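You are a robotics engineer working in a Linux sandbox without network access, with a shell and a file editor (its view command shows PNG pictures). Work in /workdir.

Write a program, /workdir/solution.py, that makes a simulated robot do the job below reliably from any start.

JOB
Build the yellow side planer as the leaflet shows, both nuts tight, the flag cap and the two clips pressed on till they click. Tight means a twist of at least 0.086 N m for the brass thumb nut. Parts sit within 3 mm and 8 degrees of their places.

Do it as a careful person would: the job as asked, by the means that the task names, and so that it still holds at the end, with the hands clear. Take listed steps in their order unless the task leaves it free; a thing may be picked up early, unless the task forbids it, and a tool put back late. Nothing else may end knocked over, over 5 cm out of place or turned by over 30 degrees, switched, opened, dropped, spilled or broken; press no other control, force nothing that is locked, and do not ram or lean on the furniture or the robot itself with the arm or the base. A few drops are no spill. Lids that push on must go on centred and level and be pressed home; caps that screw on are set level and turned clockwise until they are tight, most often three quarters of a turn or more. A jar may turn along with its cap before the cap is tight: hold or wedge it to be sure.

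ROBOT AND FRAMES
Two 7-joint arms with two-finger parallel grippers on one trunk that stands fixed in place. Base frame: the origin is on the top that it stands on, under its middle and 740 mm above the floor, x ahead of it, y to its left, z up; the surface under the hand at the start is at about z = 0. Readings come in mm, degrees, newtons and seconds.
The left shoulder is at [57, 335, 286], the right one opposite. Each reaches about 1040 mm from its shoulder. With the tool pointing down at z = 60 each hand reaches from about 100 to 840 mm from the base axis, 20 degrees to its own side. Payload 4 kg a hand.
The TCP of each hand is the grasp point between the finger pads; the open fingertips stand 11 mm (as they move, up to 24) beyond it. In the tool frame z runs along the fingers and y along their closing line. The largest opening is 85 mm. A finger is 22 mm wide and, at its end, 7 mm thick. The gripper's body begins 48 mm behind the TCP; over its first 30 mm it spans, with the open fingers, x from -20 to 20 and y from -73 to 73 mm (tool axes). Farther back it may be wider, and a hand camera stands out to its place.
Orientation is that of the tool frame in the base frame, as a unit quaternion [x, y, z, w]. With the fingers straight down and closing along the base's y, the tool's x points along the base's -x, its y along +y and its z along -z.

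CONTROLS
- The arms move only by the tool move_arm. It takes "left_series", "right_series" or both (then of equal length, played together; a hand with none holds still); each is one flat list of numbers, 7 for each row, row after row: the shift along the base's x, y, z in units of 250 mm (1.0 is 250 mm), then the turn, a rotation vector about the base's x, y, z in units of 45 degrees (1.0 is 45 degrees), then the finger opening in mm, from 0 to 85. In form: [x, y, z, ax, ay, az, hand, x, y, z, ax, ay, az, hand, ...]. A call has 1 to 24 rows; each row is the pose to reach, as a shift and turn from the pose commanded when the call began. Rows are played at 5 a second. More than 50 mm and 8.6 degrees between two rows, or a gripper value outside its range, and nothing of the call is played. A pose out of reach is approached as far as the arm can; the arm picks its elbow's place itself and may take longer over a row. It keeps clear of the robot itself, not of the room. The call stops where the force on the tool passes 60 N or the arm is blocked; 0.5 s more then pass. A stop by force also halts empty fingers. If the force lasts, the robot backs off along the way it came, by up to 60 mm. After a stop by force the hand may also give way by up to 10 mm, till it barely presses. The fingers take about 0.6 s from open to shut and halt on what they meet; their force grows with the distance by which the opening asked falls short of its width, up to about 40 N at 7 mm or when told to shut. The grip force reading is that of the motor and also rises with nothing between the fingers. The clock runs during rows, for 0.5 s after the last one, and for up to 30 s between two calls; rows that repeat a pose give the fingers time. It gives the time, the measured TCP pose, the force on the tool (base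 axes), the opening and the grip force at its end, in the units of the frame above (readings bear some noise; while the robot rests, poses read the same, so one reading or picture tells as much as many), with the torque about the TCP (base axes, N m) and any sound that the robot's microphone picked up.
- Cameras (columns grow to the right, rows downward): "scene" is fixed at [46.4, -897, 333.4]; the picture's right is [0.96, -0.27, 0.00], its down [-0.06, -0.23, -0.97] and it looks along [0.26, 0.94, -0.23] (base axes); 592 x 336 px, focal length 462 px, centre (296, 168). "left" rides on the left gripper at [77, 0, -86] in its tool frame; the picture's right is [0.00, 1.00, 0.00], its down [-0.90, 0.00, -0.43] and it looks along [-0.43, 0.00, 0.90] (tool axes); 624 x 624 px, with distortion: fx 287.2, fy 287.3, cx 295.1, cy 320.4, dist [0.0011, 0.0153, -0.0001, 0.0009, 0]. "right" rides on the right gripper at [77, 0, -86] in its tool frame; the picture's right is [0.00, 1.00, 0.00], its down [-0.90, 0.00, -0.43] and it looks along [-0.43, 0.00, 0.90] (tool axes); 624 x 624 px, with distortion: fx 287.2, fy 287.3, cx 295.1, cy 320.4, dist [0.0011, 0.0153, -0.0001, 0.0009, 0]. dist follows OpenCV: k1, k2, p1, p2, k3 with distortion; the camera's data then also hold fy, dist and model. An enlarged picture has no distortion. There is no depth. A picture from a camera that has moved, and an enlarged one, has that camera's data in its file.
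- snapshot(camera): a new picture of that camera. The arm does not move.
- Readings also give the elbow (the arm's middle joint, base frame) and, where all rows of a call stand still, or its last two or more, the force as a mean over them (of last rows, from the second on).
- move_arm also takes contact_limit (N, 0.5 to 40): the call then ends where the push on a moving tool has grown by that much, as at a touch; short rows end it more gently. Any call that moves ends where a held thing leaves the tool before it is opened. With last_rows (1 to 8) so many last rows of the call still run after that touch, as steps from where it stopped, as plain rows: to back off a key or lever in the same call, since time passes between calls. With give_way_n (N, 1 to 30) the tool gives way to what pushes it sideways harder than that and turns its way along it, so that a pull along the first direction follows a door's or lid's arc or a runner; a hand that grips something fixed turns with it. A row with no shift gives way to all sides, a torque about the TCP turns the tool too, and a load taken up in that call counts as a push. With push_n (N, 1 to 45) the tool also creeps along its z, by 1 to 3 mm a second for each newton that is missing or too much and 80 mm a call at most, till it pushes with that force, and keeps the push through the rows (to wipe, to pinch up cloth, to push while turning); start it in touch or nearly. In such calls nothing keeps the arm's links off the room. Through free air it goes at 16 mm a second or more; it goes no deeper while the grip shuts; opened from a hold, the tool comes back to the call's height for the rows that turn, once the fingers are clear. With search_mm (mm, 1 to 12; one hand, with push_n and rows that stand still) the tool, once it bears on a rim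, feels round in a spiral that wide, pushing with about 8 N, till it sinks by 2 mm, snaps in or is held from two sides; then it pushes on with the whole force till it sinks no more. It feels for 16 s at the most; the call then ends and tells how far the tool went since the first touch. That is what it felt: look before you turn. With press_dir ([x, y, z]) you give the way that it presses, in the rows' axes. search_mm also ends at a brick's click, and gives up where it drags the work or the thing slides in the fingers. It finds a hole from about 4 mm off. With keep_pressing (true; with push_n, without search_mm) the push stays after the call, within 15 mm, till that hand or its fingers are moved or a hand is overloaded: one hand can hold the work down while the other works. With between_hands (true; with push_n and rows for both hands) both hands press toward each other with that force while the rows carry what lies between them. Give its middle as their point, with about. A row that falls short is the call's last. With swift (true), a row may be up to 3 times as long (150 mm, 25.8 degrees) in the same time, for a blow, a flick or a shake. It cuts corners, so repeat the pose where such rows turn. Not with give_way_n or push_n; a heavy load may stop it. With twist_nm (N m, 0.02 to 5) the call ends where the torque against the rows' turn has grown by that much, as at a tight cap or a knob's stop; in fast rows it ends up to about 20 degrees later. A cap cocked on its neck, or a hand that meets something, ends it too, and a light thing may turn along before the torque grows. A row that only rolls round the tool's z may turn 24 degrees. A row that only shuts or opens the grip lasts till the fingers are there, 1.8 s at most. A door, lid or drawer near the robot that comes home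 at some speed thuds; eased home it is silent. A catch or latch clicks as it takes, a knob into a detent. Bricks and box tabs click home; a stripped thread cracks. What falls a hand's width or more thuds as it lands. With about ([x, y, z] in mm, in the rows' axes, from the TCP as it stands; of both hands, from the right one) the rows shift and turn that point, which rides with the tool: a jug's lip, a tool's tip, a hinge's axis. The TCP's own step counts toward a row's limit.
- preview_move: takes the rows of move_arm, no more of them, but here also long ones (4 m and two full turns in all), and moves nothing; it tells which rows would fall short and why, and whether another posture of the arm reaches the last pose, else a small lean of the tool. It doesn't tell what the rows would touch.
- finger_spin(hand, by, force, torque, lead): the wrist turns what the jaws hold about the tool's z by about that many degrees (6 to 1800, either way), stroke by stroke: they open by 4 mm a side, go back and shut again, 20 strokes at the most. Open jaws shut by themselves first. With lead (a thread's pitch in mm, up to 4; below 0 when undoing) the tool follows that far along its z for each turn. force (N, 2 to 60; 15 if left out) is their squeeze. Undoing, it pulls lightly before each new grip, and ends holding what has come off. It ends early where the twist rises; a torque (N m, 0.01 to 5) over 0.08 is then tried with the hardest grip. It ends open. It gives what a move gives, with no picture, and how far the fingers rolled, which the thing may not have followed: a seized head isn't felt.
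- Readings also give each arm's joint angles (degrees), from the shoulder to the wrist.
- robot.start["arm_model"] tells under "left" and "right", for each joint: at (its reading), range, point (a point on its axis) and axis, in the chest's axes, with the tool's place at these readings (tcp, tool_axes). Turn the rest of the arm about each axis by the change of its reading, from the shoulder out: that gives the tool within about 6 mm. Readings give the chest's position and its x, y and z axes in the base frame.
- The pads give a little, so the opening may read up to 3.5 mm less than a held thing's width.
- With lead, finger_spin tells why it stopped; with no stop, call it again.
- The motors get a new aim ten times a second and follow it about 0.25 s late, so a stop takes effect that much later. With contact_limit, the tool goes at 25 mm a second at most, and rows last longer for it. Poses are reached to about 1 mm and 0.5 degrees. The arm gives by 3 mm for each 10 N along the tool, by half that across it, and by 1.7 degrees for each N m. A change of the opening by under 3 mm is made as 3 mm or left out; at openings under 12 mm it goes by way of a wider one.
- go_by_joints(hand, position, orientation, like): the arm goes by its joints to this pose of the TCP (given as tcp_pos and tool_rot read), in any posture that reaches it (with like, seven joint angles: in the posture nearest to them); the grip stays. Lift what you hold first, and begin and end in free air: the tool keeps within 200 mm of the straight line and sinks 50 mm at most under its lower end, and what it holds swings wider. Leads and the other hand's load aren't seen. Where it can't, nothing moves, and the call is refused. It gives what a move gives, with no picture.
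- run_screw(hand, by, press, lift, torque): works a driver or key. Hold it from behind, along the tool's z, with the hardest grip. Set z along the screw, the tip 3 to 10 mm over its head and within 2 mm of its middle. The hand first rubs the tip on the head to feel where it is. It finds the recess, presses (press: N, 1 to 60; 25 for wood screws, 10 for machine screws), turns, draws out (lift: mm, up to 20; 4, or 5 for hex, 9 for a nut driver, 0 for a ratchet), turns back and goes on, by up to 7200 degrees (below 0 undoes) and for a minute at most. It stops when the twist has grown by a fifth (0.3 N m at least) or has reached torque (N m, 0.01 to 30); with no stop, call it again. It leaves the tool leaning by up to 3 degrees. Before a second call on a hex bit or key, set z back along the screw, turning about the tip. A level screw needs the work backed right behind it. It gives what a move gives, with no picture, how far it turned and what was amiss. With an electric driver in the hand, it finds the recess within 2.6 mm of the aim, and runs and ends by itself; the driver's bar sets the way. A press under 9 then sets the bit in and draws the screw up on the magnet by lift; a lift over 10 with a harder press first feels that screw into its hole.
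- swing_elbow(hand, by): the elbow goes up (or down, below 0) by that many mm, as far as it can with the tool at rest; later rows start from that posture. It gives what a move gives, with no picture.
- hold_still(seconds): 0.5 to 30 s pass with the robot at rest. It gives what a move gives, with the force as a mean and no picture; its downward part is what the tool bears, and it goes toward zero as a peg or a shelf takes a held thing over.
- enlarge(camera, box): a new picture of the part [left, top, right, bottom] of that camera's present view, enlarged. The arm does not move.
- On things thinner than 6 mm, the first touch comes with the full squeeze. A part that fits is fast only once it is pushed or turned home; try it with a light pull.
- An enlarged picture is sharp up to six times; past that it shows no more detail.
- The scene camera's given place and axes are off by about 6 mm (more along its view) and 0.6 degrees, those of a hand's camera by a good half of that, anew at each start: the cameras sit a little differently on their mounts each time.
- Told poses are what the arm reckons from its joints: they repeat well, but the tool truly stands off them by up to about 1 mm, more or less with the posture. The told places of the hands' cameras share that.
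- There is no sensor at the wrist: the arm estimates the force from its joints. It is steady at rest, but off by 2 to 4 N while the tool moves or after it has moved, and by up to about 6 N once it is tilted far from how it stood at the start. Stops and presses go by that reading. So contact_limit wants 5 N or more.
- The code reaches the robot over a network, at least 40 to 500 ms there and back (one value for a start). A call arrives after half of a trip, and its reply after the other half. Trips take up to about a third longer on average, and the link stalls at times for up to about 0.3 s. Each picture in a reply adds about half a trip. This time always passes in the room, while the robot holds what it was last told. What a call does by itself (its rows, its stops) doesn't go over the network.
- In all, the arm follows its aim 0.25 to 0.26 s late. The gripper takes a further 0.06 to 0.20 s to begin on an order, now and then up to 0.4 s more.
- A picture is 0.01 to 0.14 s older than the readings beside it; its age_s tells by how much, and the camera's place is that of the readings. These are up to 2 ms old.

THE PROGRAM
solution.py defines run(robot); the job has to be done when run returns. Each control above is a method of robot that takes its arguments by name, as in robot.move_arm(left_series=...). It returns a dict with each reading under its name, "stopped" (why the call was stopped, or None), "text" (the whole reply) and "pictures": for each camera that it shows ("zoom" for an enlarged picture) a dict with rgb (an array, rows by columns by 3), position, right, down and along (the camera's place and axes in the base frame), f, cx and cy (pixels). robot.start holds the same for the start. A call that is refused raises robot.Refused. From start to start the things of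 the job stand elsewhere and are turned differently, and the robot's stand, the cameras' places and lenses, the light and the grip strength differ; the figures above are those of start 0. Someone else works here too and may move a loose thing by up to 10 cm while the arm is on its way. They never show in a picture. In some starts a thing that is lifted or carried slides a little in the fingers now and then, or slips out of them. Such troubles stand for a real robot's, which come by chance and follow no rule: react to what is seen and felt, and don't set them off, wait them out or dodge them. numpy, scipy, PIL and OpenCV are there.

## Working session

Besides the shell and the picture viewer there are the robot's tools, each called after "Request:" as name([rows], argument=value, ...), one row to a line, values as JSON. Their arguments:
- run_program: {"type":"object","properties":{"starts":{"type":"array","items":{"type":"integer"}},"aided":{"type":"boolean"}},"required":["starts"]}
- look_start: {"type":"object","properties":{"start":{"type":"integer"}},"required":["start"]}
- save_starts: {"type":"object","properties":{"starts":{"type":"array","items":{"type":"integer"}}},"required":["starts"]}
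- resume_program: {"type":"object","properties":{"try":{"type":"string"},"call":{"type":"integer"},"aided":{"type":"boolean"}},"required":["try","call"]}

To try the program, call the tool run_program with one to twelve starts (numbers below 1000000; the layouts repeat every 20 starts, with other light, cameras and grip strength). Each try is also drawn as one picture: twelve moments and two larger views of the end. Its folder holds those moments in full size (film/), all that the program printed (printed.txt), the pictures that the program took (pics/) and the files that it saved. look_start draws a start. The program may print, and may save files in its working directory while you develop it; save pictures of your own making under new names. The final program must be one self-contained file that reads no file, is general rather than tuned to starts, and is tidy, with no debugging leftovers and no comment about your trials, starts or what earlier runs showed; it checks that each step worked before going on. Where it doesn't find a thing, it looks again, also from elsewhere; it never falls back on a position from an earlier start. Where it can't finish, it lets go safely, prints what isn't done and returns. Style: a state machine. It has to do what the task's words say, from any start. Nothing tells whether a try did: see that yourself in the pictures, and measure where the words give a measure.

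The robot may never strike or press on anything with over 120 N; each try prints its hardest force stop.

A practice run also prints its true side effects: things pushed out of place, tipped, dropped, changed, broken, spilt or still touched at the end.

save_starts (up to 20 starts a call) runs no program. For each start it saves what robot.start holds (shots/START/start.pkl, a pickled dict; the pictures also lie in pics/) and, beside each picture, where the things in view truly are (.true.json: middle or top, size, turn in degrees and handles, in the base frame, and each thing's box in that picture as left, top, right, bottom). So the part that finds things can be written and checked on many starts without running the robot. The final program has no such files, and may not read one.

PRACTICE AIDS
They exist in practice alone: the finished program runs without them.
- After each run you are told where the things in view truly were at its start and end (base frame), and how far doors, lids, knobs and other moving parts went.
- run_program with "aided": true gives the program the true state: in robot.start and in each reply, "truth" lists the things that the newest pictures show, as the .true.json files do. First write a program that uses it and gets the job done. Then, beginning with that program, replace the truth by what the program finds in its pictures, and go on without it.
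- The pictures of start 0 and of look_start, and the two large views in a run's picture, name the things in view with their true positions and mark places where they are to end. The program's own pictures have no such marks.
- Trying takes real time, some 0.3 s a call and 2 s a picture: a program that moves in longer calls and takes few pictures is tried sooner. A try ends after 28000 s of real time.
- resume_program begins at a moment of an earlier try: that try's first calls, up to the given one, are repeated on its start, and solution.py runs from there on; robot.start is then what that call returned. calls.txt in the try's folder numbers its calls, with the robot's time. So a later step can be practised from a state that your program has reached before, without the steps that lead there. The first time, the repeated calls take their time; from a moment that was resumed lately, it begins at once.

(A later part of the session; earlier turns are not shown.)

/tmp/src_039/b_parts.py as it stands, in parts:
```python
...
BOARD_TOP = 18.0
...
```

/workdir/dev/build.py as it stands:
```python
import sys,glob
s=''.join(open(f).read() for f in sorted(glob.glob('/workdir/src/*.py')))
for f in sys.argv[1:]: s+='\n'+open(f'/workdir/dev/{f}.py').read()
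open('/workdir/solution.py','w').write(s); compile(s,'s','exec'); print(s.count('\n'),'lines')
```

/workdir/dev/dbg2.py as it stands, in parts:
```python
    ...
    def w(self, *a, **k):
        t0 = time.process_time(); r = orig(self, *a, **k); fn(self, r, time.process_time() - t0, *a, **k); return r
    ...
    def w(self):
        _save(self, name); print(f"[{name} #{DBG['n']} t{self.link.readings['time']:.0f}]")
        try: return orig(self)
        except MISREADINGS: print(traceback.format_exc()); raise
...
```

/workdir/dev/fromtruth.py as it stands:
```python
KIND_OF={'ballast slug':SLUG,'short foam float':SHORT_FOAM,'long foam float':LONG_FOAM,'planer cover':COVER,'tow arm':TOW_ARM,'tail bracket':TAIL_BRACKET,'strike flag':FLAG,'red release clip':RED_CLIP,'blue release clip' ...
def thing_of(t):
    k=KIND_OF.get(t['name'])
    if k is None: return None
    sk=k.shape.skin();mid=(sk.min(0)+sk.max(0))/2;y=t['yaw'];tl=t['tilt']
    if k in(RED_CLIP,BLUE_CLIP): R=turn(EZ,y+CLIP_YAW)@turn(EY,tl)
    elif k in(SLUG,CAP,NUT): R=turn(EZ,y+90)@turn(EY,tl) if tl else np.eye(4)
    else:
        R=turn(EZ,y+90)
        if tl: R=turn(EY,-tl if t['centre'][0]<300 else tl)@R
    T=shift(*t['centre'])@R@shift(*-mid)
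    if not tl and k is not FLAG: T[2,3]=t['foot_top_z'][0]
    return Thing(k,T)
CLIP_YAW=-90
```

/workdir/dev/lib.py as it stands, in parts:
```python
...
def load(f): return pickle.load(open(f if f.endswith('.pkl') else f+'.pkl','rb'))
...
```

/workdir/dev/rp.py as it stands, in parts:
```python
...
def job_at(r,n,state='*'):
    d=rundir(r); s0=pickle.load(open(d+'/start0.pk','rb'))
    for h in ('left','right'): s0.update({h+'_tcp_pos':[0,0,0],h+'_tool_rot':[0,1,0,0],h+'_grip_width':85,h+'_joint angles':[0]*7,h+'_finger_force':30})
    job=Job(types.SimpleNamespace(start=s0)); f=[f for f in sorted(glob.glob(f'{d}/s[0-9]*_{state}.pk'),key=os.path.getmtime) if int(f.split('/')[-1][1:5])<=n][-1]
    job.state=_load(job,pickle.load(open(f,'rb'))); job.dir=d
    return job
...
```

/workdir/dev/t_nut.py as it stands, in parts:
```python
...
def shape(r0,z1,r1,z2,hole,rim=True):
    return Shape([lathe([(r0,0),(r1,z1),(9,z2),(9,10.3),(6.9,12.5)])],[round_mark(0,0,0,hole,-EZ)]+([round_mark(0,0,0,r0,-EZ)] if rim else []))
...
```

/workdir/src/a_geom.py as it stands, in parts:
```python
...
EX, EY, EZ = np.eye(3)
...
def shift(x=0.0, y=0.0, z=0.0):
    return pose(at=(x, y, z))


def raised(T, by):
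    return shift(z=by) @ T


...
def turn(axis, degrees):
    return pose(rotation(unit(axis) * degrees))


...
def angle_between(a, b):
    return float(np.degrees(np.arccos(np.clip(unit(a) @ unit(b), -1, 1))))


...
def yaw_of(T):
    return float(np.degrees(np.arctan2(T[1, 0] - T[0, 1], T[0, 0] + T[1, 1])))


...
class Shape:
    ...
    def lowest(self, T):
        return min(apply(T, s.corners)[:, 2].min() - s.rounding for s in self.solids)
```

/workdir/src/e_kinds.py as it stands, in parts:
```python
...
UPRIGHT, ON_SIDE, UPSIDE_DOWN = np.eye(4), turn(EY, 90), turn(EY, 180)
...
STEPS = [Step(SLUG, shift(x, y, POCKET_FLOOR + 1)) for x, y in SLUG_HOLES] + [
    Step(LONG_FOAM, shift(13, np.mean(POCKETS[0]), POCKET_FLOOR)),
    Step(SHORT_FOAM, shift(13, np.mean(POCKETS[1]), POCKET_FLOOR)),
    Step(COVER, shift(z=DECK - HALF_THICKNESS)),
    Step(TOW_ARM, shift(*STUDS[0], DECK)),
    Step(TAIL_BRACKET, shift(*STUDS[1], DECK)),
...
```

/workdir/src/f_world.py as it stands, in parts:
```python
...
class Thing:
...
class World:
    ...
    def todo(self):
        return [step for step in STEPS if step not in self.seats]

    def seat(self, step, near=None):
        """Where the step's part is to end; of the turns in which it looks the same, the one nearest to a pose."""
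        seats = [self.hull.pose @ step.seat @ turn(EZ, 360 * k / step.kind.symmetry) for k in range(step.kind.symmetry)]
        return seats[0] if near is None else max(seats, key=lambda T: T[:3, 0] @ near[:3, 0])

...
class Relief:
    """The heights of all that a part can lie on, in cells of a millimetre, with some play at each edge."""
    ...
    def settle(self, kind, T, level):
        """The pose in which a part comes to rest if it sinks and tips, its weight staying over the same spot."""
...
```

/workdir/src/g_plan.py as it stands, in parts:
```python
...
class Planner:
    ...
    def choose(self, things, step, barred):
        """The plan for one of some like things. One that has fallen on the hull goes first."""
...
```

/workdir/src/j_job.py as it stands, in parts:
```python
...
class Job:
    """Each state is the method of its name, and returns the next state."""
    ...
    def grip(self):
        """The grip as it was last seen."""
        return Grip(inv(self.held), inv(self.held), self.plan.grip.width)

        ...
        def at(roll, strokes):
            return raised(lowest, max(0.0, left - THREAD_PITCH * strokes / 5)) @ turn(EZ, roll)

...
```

```bash
cd /workdir; sed -n 283,300p src/g_plan.py; cat src/i_eyes.py
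```

```text
            if lean(tool) > 42 and unit(tool[:3, 2] * (1, 1, 0)) @ way < -0.98 and hand_room(others, tool, grip.width + 8) >= 0:
                back = max(0.0, min(nearest + 1, 60) - distance(apply(tool, hand_outline(round(grip.width + 8)))))
                inner, outer = (inv(thing.pose) @ shift(*way * by) @ tool for by in (back, 50))
                if back < 9:
                    yield Grip(inner, outer, grip.width, grip.cost + back / 3, rakes=True, draws=True)

    def goals_for(self, plan, grip):
        """The goals to try for a thing that is held so: the planned one, like ones, then any stopover."""
        thing, planned = plan.thing, plan.goal
        like = self.seats(planned.step) if planned.step else []
        like.sort(key=lambda goal: -goal.pose[:3, 0] @ planned.pose[:3, 0])
        aside = self.stopovers(thing, thing.kind.rests) + [Goal(thing.pose)]
        aside.sort(key=lambda goal: goal.cost + np.linalg.norm(step_between(planned.pose, goal.pose)[3:]) / 30)
        for goal in [planned] + like[1:] + aside:
            if lean(goal.pose @ grip.tool) < 68 and self.place_cost(thing, grip, goal)[0] < np.inf:
                yield goal

    def choose(self, things, step, barred):


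# ---------------------------------------------------------------- getting about, and looking for things

class Crew:
    """Moves empty hands about: one arm works while the other stays out of its way."""

    def __init__(self, planners):
        self.planner, self.lander, self.riser = planners        # ever slacker: the way straight up is the safest that there is

    def rise(self, arm):
        top = self.riser.above(arm, arm.joints, arm.aim)[0]
        if top is not arm.aim:
            with contextlib.suppress(Shortfall):
                arm.move(top, step=40)

    def park(self, arm):
        joints = parked(arm)
        if np.abs(arm.joints - joints).max() > 10:
            self.rise(arm)
            arm.go_by_joints(arm.chain.forward(joints)[0], joints)

    def travel(self, arm, tool, joints):
        """Takes the hand, by way of a point high above it, to a pose with those joints."""
        for other in self.planner.arms:
            if other is not arm:
                self.park(other)
        top, joints = self.lander.above(arm, joints, tool)
        self.rise(arm)
        if not self.planner.passable(arm, arm.joints, joints):
            self.park(arm)
        arm.go_by_joints(top, joints)

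    def hover(self, arm, tool):
        """Takes the open hand to a pose in free air. Tells whether the arm reaches it."""
        joints = next(self.planner.postures(arm, tool, self.planner.world.pillars()), None)
        if joints is not None:
            self.travel(arm, tool, joints)
            if np.linalg.norm(step_between(arm.aim, tool)) > 1 or arm.opening < 85:
                arm.opening = 85.0
                arm.move(tool, tool)
        return joints is not None


LOOKOUTS = [(0, looking_down(285, 150, 394)), (1, looking_down(285, -280, 394)),
            (0, looking_down(400, 330, 394)), (1, looking_down(400, -450, 394)),
            (0, looking_down(370, 0, 250)), (1, looking_down(370, -150, 250)),
            (0, looking_down(330, 60, 350, -90)), (1, looking_down(330, -190, 350, 90)),
            (0, looking_down(330, 330, 300, 90)), (1, looking_down(330, -420, 300, -90))]
WORK_AREA = Shape([box((30, 680), (-650, 540), (0, 1))])
PART_HEIGHT = 22.0
JIG_PLAY = [(0, 0, 0), (2.5, 0, 0), (-2.5, 0, 0), (0, 3, 0), (0, -3, 0), (0, 0, 1.5), (0, 0, -1.5), (0, 6, 0), (0, -6, 0)]


def blobs(view, likeness, least, most):
    """The outlines, at a part's usual height, of the patches with an area (square mm) in that range; the largest first."""
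    found = []
    for contour in cv2.findContours(np.uint8(likeness > 0.5), cv2.RETR_EXTERNAL, cv2.CHAIN_APPROX_NONE)[0]:
        outline = view.at_height(contour[:, 0], PART_HEIGHT)
        area = (cv2.contourArea(contour) + len(contour) / 2) * view.pixel_size(outline.mean(axis=0)) ** 2
        if least < area < most:
            found.append((area, outline))
    return [outline for _, outline in sorted(found, key=lambda blob: -blob[0])]


def is_central(view, point):
    return abs(view.project(point)[0][0] - view.centre[0]) < 0.7 * view.f


def shows(view, free, thing):
    """Whether a wide view shows the thing's hue all over its place."""
    mask = view.mask(thing.kind.painted, thing.pose)
    return is_central(view, thing.middle) and mask.any() and free[mask].all() and view.likeness(thing.kind.colour)[mask].mean() > 0.6


class Eyes:
    """Finds the hull and the parts with the hands' cameras, and keeps the world up to date."""

    def __init__(self, crew):
        self.crew = crew
        self.arms, self.world = crew.planner.arms, crew.planner.world
        self.doubts = []            # things that a close look did not bear out
        self.worths = {}            # of the sightings by which things are known
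        trunk = [(arm.chain.shoulder[:2], 54, 330) for arm in self.arms] + [((0, 0), 85, 200)]
        self.trunk = Shape([lathe([(radius, 0), (radius, top)], *at, 12) for at, radius, top in trunk])

    def look(self, arm, points=None, border=6.0, without=None):
        view = arm.look(points, border)
        view.screens += [(self.trunk, np.eye(4))] + self.world.screens(without)
        return view

    def lookouts(self):
        """Takes the arms in turn to the lookouts; yields the arm that stands at one."""
        for side, tool in LOOKOUTS:
            if self.crew.hover(self.arms[side], tool):
                yield self.arms[side]

    def identify(self, arm, outline, kinds, relief, guesses=()):
        """The best sighting for a blob, from an enlarged picture of it."""
        near = (outline.min(axis=0) + outline.max(axis=0)) / 2
        reach = np.linalg.norm(outline - near, axis=1).max() / 2 + 6
        size = max(kind.shape.size for kind in kinds)
        view = self.look(arm, outline, 12 + max(0.0, size - 2 * reach) * (0.6 if kinds[0] is not FLAG else 1.1))
        guesses = [guess for guess in guesses if guess.kind in kinds and np.linalg.norm(guess.middle - near) < size + 20]
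        return Patch(view, kinds, near, reach).recognise(relief, guesses)

    def find_hull(self):
        for arm in self.lookouts():
            view = arm.look()
            for outline in blobs(view, view.likeness(HULL.colour), 12000, 40000):
                sighting = self.identify(arm, outline, [HULL], Relief())
                if sighting.support > 0.7 and sighting.seen > 0.9:
                    return sighting.thing.pose
        raise Setback("the hull is not to be seen")

    def calibrate(self, arm):
        """Finds where the arm's camera sits, by its own fingers and the level hull. Returns the hull's pose as this arm tells it."""
        hull = self.world.hull.pose
        tool = looking_down(*hull[:2, 3], 150)
        if not self.crew.hover(arm, tool):
            raise Setback(f"the {arm.name} arm does not reach over the hull")
        hand = hand_shape(round(arm.width, 1))
        seen = arm.look(np.vstack([self.world.hull.skin] + [apply(tool, solid.corners) for solid in hand.solids[:2]]), 10)
        mount = arm.mount
        for reach in (6.0, 1.5, 1.0):
            fingers = fit_shape(hand, np.eye(4), [View(seen.picture, mount)], (8, 8, 8, 0.01, 0.01, 0.5), reach)
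            mount = inv(fingers.pose) @ mount
            view = View(seen.picture, seen.tool @ mount, seen.screens)
            fit = fit_shape(HULL.shape, hull, [view], (8, 8, 8, 1, 1, 1), reach)
            hull = fit.pose
            if reach > 1:
                mount = pose(seen.tool[:3, :3].T @ swing(hull[:3, 2], EZ) @ view.camera[:3, :3], mount[:3, 3])
        if min(fingers.support, fit.support) < 0.5:
            raise Setback(f"the {arm.name} camera shows its fingers or the hull too poorly")
        arm.mount = mount
        return levelled(hull)

    def survey(self):
        """Looks for all the parts that are still needed, from one lookout after another until none is missing.

        Faint sightings count only where no lookout gives a better one.
        """
        world = self.world
        remembered = [thing for thing in world.loose if not self.doubted(thing)]
        world.loose, faint = [], []
        for count, arm in enumerate(self.lookouts()):
            if not count:
                self.check_board(arm)
            view = arm.look()
            view.screens += [(self.trunk, np.eye(4)), (LEAFLET, world.board)]
            free = view.mask(WORK_AREA, np.eye(4)) & ~covered(view, view.screens, 6)
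            if count < 2:
                arm.wood = view.wood = np.median(view.tones[free & view.mask(BOARD, world.board)], axis=0)
                self.find_clutter(view, keep=count > 0)
                world.loose += [thing for thing in remembered if self.is_wanted(thing) and shows(view, free, thing)]
            for kinds in dict.fromkeys(tuple(look_alikes(kind)) for kind in PARTS):
                faint += self.sweep(arm, view, free, kinds, thorough=count >= 2)
            if count and not self.unfound():
                break
        for sighting in sorted(faint, key=lambda sighting: 0.4 * self.doubted(sighting.thing) - sighting.worth):
            if self.is_wanted(sighting.thing) and (sighting.sure or sighting.thing.kind is world.todo[0].kind):
                world.loose.append(sighting.thing)

    def check_board(self, arm):
        with contextlib.suppress(Setback):
            hull = on_board(self.locate(arm))
            if not self.world.in_jig(hull):
                self.world.set_board(hull)

    def doubted(self, thing):
        return sum(other.kind is thing.kind and np.linalg.norm(other.middle - thing.middle) < 10 for other in self.doubts)

    def unfound(self):
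        """How many parts of each kind are still needed and not known to lie anywhere."""
        world = self.world
        return collections.Counter(step.kind for step in world.todo) - collections.Counter(thing.kind for thing in world.loose)

    def has_room(self, thing):
        """Whether the thing lies on the table, where no known one does."""
        overlaps = [(other.kind.shape.gap(apply(inv(other.pose), thing.skin)) < 1).mean() for other in self.world.loose]
        return max(overlaps, default=0) < 0.3 and WORK_AREA.gap(thing.middle[None] * (1, 1, 0))[0] < 1

    def is_wanted(self, thing):
        return thing.kind in self.unfound() and self.has_room(thing)

    def find_clutter(self, view, keep):
        """Takes what is large and teal for a heap of cloth."""
        teal = cv2.GaussianBlur(view.colours["teal"], (0, 0), 2) * ~covered(view, view.screens, 0)
        heaps = [view.at_height(view.project(outline)[0], 10) for outline in blobs(view, teal, 4000, 150000)]
        self.world.clutter = (self.world.clutter if keep else []) + [
            Pillar(np.vstack([heap[::8] + 25 * EZ, (heap[::8] + heap.mean(axis=0)) / 2 + 120 * EZ])) for heap in heaps]

    def sweep(self, arm, view, free, kinds, thorough):
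        """Adds to the world what lies in the blobs of one hue that nothing known explains. Returns the faint sightings."""
        world, colour, faint, passed = self.world, kinds[0].colour, [], []
        sizes = [kind.painted.size for kind in kinds]
        guesses = [Thing(step.kind, raised(world.seat(step), by)) for step in world.todo
                   if step.kind is world.todo[0].kind for by in (0, step.kind.engages / 2)]
        see_through = colour != "yellow" and (thorough or colour != "brass")        # shade on yellow looks like brass
        while len(passed) < 6 and any(kind in self.unfound() for kind in kinds):
            known = [(t.kind.shape, t.pose) for t in world.things() if not (see_through and t.kind.colour == "yellow")]
            likeness = view.likeness(colour) * (free & ~covered(view, known, 2.5))
            fresh = [outline for outline in blobs(view, likeness, 0.1 * min(sizes) ** 2, 2.5 * max(sizes) ** 2)
                     if (thorough or is_central(view, outline.mean(axis=0)))
                     and all(np.linalg.norm(outline.mean(axis=0) - point) > 6 for point in passed)]
            if not fresh:
                break
            sighting = self.identify(arm, fresh[0], kinds, Relief(world), guesses)
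            if not self.adopt(sighting):
                passed.append(fresh[0].mean(axis=0))
                faint += [sighting] if sighting.likely else []
        return faint

    def adopt(self, sighting):
        """Takes a firm sighting into the world, if need be in place of a much poorer one of its kind. Tells whether it did."""
        thing, loose = sighting.thing, self.world.loose
        if not sighting.firm or self.doubted(thing) or not self.has_room(thing):
            return False
        if thing.kind not in self.unfound():
            poorer = [other for other in loose if other.kind is thing.kind and self.worths.get(other, np.inf) < sighting.worth - 0.2]
            if not poorer:
                return False
            loose.remove(min(poorer, key=self.worths.get))
        loose.append(thing)
        self.worths[thing] = sighting.worth
        return True

    def confirm(self, arm, thing):
        """The loose thing as a close look shows it, or None. Where one view leaves doubt, a second one is taken."""
        def patch():
            return Patch(self.look(arm, thing.skin, 18, thing), [thing.kind], apply(thing.pose, thing.kind.painted.middle), reach=10)

        first, stand = patch(), arm.aim
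        sighting = first.recognise(Relief(self.world, without=thing), [thing])
        turned_over = angle_between(sighting.thing.pose[2, :3], thing.pose[2, :3]) > 120
        doubt = sighting.support < 0.62 or thing.kind.askew(sighting.thing.pose) or turned_over or self.doubted(thing)
        if doubt and sighting.fill > 0.3 and self.step_aside(arm, thing):
            pair = Pair([first, patch()], sighting.thing)
            arm.move(stand)
            sighting = pair.recognise([thing.pose, sighting.thing.pose])
        return sighting.thing if sighting.likely else None

    def step_aside(self, arm, thing):
        """Shifts the hand to where it sees the thing from another side. Tells whether there was room for that."""
        def merit(tool):
            view = View(arm.lens, tool @ arm.mount, [(hand_shape(round(arm.width, 1)), tool)] + self.world.screens(thing))
            parallax = angle_between(view.eye - thing.middle, (arm.tool @ arm.mount)[:3, 3] - thing.middle)
            return view.sees(thing.skin).mean() * min(parallax, 22)

        pillars = self.world.pillars()
        for tool in sorted((shift(*offset) @ arm.aim for offset in ring(0, 0, 15, 65, 8)), key=merit, reverse=True)[:5]:
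            poses = line(arm.aim, tool, 25, 5)
            clear = all(hand_room(pillars, raised(T, -10), arm.opening) > 3 for T in poses)
            if clear and self.crew.planner.glide(arm, arm.joints, poses, pillars) is not None:
                arm.follow(poses + [tool])
                return True
        return False

    def in_hand(self, arm, kind, held):
        """The fit of a held part in the tool's frame. It may have slid down the pads, or swung between them."""
        shape = kind.shape.squashed(held[1, :3], arm.width) if kind.soft else kind.shape
        view = self.look(arm, apply(arm.tool @ held, shape.skin()), 9)
        hanging = view.tool @ pose(swing(EZ, view.tool[2, :3] * (-1, 0, -1)))
        view, start = view.within(hanging), inv(hanging) @ view.tool @ held
        fit = fit_shape(shape, start, [view], (0.6, 0.4, 0.6, 0.7, 1.5, 0.7), 1.5)
        if fit.support < 0.8 or np.linalg.norm(step_between(start, fit.pose) / (1, 1, 1, 3, 3, 3)) > 1.2:
            pinch, by = apply(view.tool, (0, 0, fingertip(arm.width) - 5)), min(12.0, 500 / shape.size)
            starts = [shift(*pinch + (0, 0, down)) @ turn(EY, by * k) @ shift(*-pinch) @ start
                      for down in (0, 5) for k in (0, -1, 1, -2, 2, -3, 3)]
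            fits = [fit] + [fit_shape(shape, T, [view], (1.5, 0.5, 5, 1.5, 10, 1.5), 3.5) for T in starts]
            moved = [np.linalg.norm(apply(f.pose, shape.skin()) - apply(start, shape.skin()), axis=1).mean() for f in fits]
            fit = fits[np.argmax([f.support - 0.025 * min(by, 4.0) for f, by in zip(fits, moved)])]
        return Fit(inv(view.tool) @ fit.pose, fit.support, fit.count)

    def base(self, arm, screens=()):
        """The hull's pose as this arm tells it from where it stands. The world follows it."""
        hull = self.locate(arm, screens)
        self.world.set_hull(on_board(hull))
        return hull

    def locate(self, arm, screens=()):
        """Measures the hull's pose, by the cover once that is on. Where it is not in its place, it is looked for around that."""
        world = self.world
        thing = next((thing for thing in world.built.values() if thing.kind is COVER), world.hull)

        def look(points):
            view = arm.look(points)
            view.screens += [(t.kind.shape, t.pose) for t in world.things(thing) if t is not world.hull] + list(screens)
            return view

        def fit_near(T):
            view, fits = look(apply(T, thing.kind.shape.skin())), []
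            view.screens.append((BLOCKS, world.board if T is thing.pose else raised(T, BOARD_TOP - T[2, 3])))
            for x, y, yaw in JIG_PLAY:
                fits.append(fit_shape(IN_JIG[thing.kind], nudged(T, np.r_[x, y, 0, 0, 0, yaw]), [view], (2.5, 2.5, 1.5, 0.3, 0.3, 1), 2.5))
                if fits[0].support > 0.93:
                    break
            return max(fits, key=lambda fit: fit.support + 0.02 * (fit is fits[0]))

        fit = fit_near(thing.pose)
        if fit.support < 0.78:
            patch = Patch(look(None), [thing.kind], thing.middle, reach=120)
            ways = [patch.align(thing.kind, thing.pose @ turn(EZ, yaw)) for yaw in range(-20, 21, 2)]
            guess = patch.judge(thing.kind, max(ways, key=lambda way: way[0])[1], 1.0).thing.pose
            fit = max(fit, fit_near(guess), key=lambda fit: fit.support)
        if fit.support < 0.6 or fit.count < 50:
            raise Setback("the hull is not seen where it was")
        return fit.pose @ inv(thing.pose) @ world.hull.pose

    def near_seat(self, arm, kind, seat, built=None):
        """The part as it is seen on its seat or, unless it was built in before, caught just above it; or None."""
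        view = self.look(arm, apply(seat, kind.shape.skin()), 12, built)
        fit = fit_shape(kind.shape, seat, [view], (1.0, 1.0, 1.5, 2, 2, 2) if built else (0.7, 0.7, 3, 2, 2, 2), 2.5)
        if fit.support < 0.88 and kind.drops and not built:
            tilt, middle = min(25.0, 400 / kind.shape.size), shift(*apply(seat, kind.shape.middle))
            starts = [nudged(middle, np.r_[EZ * kind.engages / 2, axis]) @ inv(middle) @ seat
                      for axis in [np.zeros(3), *ring(0, 0, 0, tilt, 6), *ring(0, 0, 0, 2 * tilt, 10)]]
            rival = max((fit_shape(kind.shape, T, [view], (3, 3, 2, tilt / 2, tilt / 2, 2), 3.0) for T in starts), key=lambda f: f.support)
            fit = rival if rival.support > fit.support + 0.03 else fit
        return Thing(kind, fit.pose) if fit.support > 0.65 else None


def is_home(thing, seat):
    """Whether a part that was seen near its seat is on it."""
    if thing is None:
        return False
    gap = step_between(seat, thing.pose)
    return max(*np.abs(gap[:3]), thing.kind.height(thing.pose, seat)) < 3.5 and np.linalg.norm(gap[3:]) < 9
```

```bash
cd /workdir; cat > dev/t_drop.py <<'EOF'
# random drop poses -> Job.choose chain; looks for crashes and dead ends
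from rp import *
import traceback
np.set_printoptions(precision=0,suppress=True)
rng=np.random.default_rng(int(sys.argv[1])); want=sys.argv[2].split(',')
runs=sorted(glob.glob('/workdir/runs/039_start*'))+sorted(glob.glob('/workdir/runs/040_start*'))
for trial in range(int(sys.argv[3])):
  name=want[trial%len(want)]
  r=runs[rng.integers(len(runs))].split('/')[-1]
  cands=[]
  for f in sorted(glob.glob(f'/workdir/runs/{r}/s[0-9]*_CHOOSE.pk')):
    d=pickle.load(open(f,'rb')); todo=[s for k,s in enumerate(STEPS) if k not in d['seats']]
    if todo and todo[0].kind.name.startswith(name): cands.append(int(f.split('/')[-1][1:5]))
  if not cands: continue
  job=job_at(r,cands[0],'CHOOSE'); w=job.world; step=w.todo[0]; job.inspections[step]=9
  ts=[t for t in w.loose if t.kind is step.kind]
  if not ts: continue
  t=ts[0]; kind=t.kind
  for k in range(50):
    f=rng.choice([0,0,rng.random()]); at=t.middle*(1-f)+w.seat(step)[:3,3]*f+rng.normal(0,18,3)
    rest=kind.rests[rng.integers(len(kind.rests))]
    yaw=yaw_of(t.pose)+rng.normal(0,25) if rest is UPRIGHT else rng.uniform(0,360)
    T=shift(at[0],at[1],0)@turn(EZ,yaw)@rest@shift(*-kind.shape.middle)
    rel=Relief(w,without=t); T=rel.settle(kind,raised(T,BOARD_TOP-kind.shape.lowest(T)),BOARD_TOP)
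    if kind.shape.lowest(T)<BOARD_TOP+3 and min(angle_between(T[2,:3],x[2,:3]) for x in kind.rests)<25: break
  w.loose[w.loose.index(t)]=Thing(kind,T); 
  out=[f'{r}:{cands[0]} {kind.name} at {Thing(kind,T).middle} up{np.round(T[2,:3],2).tolist()}']
  res='LOOP'; t00=time.time()
  for hop in range(6):
    try: st=job.choose()
    except Setback as e: res='DEAD'; break
    except Exception: res='CRASH'; out.append(traceback.format_exc()); break
    p=job.plan
    out.append('seat' if p.goal.step else 'rake' if p.grip.rakes else 'via')
    if p.goal.step: res='ok'; break
    job.rakes[w.todo[0]]+=p.grip.rakes
    w.loose[w.loose.index(p.thing)]=Thing(kind,p.goal.landing)
  print(res,*out,f'{time.time()-t00:.0f}s',flush=True)
  if res!='ok': pickle.dump((r,cands[0],T),open(f'/tmp/drop_{sys.argv[1]}_{trial}.pk','wb')); print('   saved',f'/tmp/drop_{sys.argv[1]}_{trial}.pk')
EOF
python3 dev/build.py debug dbg2; head -20 dev/data.py; (nice -n 15 python3 dev/t_drop.py 1 "flag,long,short,cover,tow,tail,flag" 70 > /tmp/drop1.txt 2>&1 &) ; sleep 120; cat /tmp/drop1.txt
```

```text
2750 lines
from lib import *
exec(open('/workdir/dev/fromtruth.py').read())
SETS=sorted(glob.glob('/workdir/runs/01[23]_*'))
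def loadd(d,n):
    p=pickle.load(open(f'{d}/v{n:04d}.pk','rb'));p['rgb']=cv2.imread(f'{d}/v{n:04d}.png')[...,::-1].copy()
    v=View(p,p['camera'],[(hand_shape(round(p['width'],1)),p['tool'])],p['tool']);v.info=p;v.tag=n
    return v
def survey(d): return pickle.load(open(d+'/survey.pk','rb'))
ok 039_start197:400 flag at [ 278. -328.   22.] up[-0.0, -0.01, 1.0] seat 0s
ok 040_start205:138 long foam float at [255. 235.  27.] up[0.0, 0.0, 1.0] seat 1s
ok 039_start155:165 short foam float at [281. 330.  27.] up[0.0, 0.0, 1.0] seat 1s
ok 039_start159:185 cover at [442. 204.  34.] up[0.0, 0.0, 1.0] seat 0s
ok 040_start204:245 tow arm at [ 312. -188.   45.] up[0.0, -1.0, -0.07] rake via seat 16s
ok 040_start206:226 tail bracket at [ 458. -417.   33.] up[0.0, 0.0, 1.0] seat 0s
ok 039_start154:358 flag at [ 377. -290.   29.] up[0.06, -0.12, 0.99] via seat 2s
ok 040_start211:327 flag at [ 362. -231.   26.] up[0.03, -0.08, 1.0] seat 0s
ok 040_start209:233 long foam float at [314. 215.  27.] up[0.0, 0.0, 1.0] seat 1s
ok 039_start146:142 short foam float at [131. 160.   9.] up[0.0, 0.0, 1.0] seat 1s
ok 039_start159:185 cover at [470. 203.  34.] up[0.0, 0.0, 1.0] seat 0s
ok 039_start159:220 tow arm at [ 442. -165.   45.] up[0.0, -1.0, -0.07] via seat 7s
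ok 039_start197:281 tail bracket at [ 457. -259.   27.] up[1.0, 0.0, 0.0] rake via seat 24s
ok 039_start155:376 flag at [ 368. -194.   34.] up[0.17, -0.09, 0.98] seat 0s
DEAD 040_start209:458 flag at [ 362. -141.   22.] up[-0.0, -0.01, 1.0] 3s
   saved /tmp/drop_1_14.pk
ok 040_start203:113 long foam float at [324. 131.  35.] up[0.09, -0.11, 0.99] seat 1s
ok 039_start145:180 short foam float at [164. 198.   9.] up[0.0, 0.0, 1.0] seat 1s
ok 039_start158:159 cover at [410. 119.  41.] up[-0.13, -0.01, 0.99] seat 0s
ok 040_start203:210 tow arm at [ 424. -183.   45.] up[0.01, -1.0, -0.07] via seat 7s
ok 039_start197:281 tail bracket at [ 426. -232.   33.] up[0.0, 0.0, 1.0] seat 0s
DEAD 040_start205:374 flag at [ 379. -252.   28.] up[0.02, -0.19, 0.98] 2s
   saved /tmp/drop_1_21.pk
ok 040_start211:114 long foam float at [306. 249.  27.] up[0.0, 0.0, 1.0] seat 1s
ok 040_start201:132 short foam float at [372. 329.  27.] up[0.0, 0.0, 1.0] seat 1s
ok 040_start206:174 cover at [489. 138.  34.] up[0.0, 0.0, 1.0] seat 0s
ok 040_start208:230 tow arm at [ 403. -162.   27.] up[1.0, 0.0, 0.0] rake via seat 18s
ok 039_start146:213 tail bracket at [ 421. -353.   25.] up[0.98, 0.0, -0.19] rake via via seat 19s
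ok 039_start142:779 flag at [ 319. -380.   29.] up[0.09, -0.04, 0.99] seat 0s
ok 040_start207:413 flag at [ 364. -264.   27.] up[0.08, 0.04, 1.0] rake seat 1s
ok 039_start155:143 long foam float at [197. 190.  24.] up[-0.08, -0.26, 0.96] seat 1s
ok 039_start145:180 short foam float at [229. 138.  27.] up[0.0, 0.0, 1.0] seat 1s
ok 040_start204:210 cover at [440. 206.  34.] up[0.0, 0.0, 1.0] seat 0s
```

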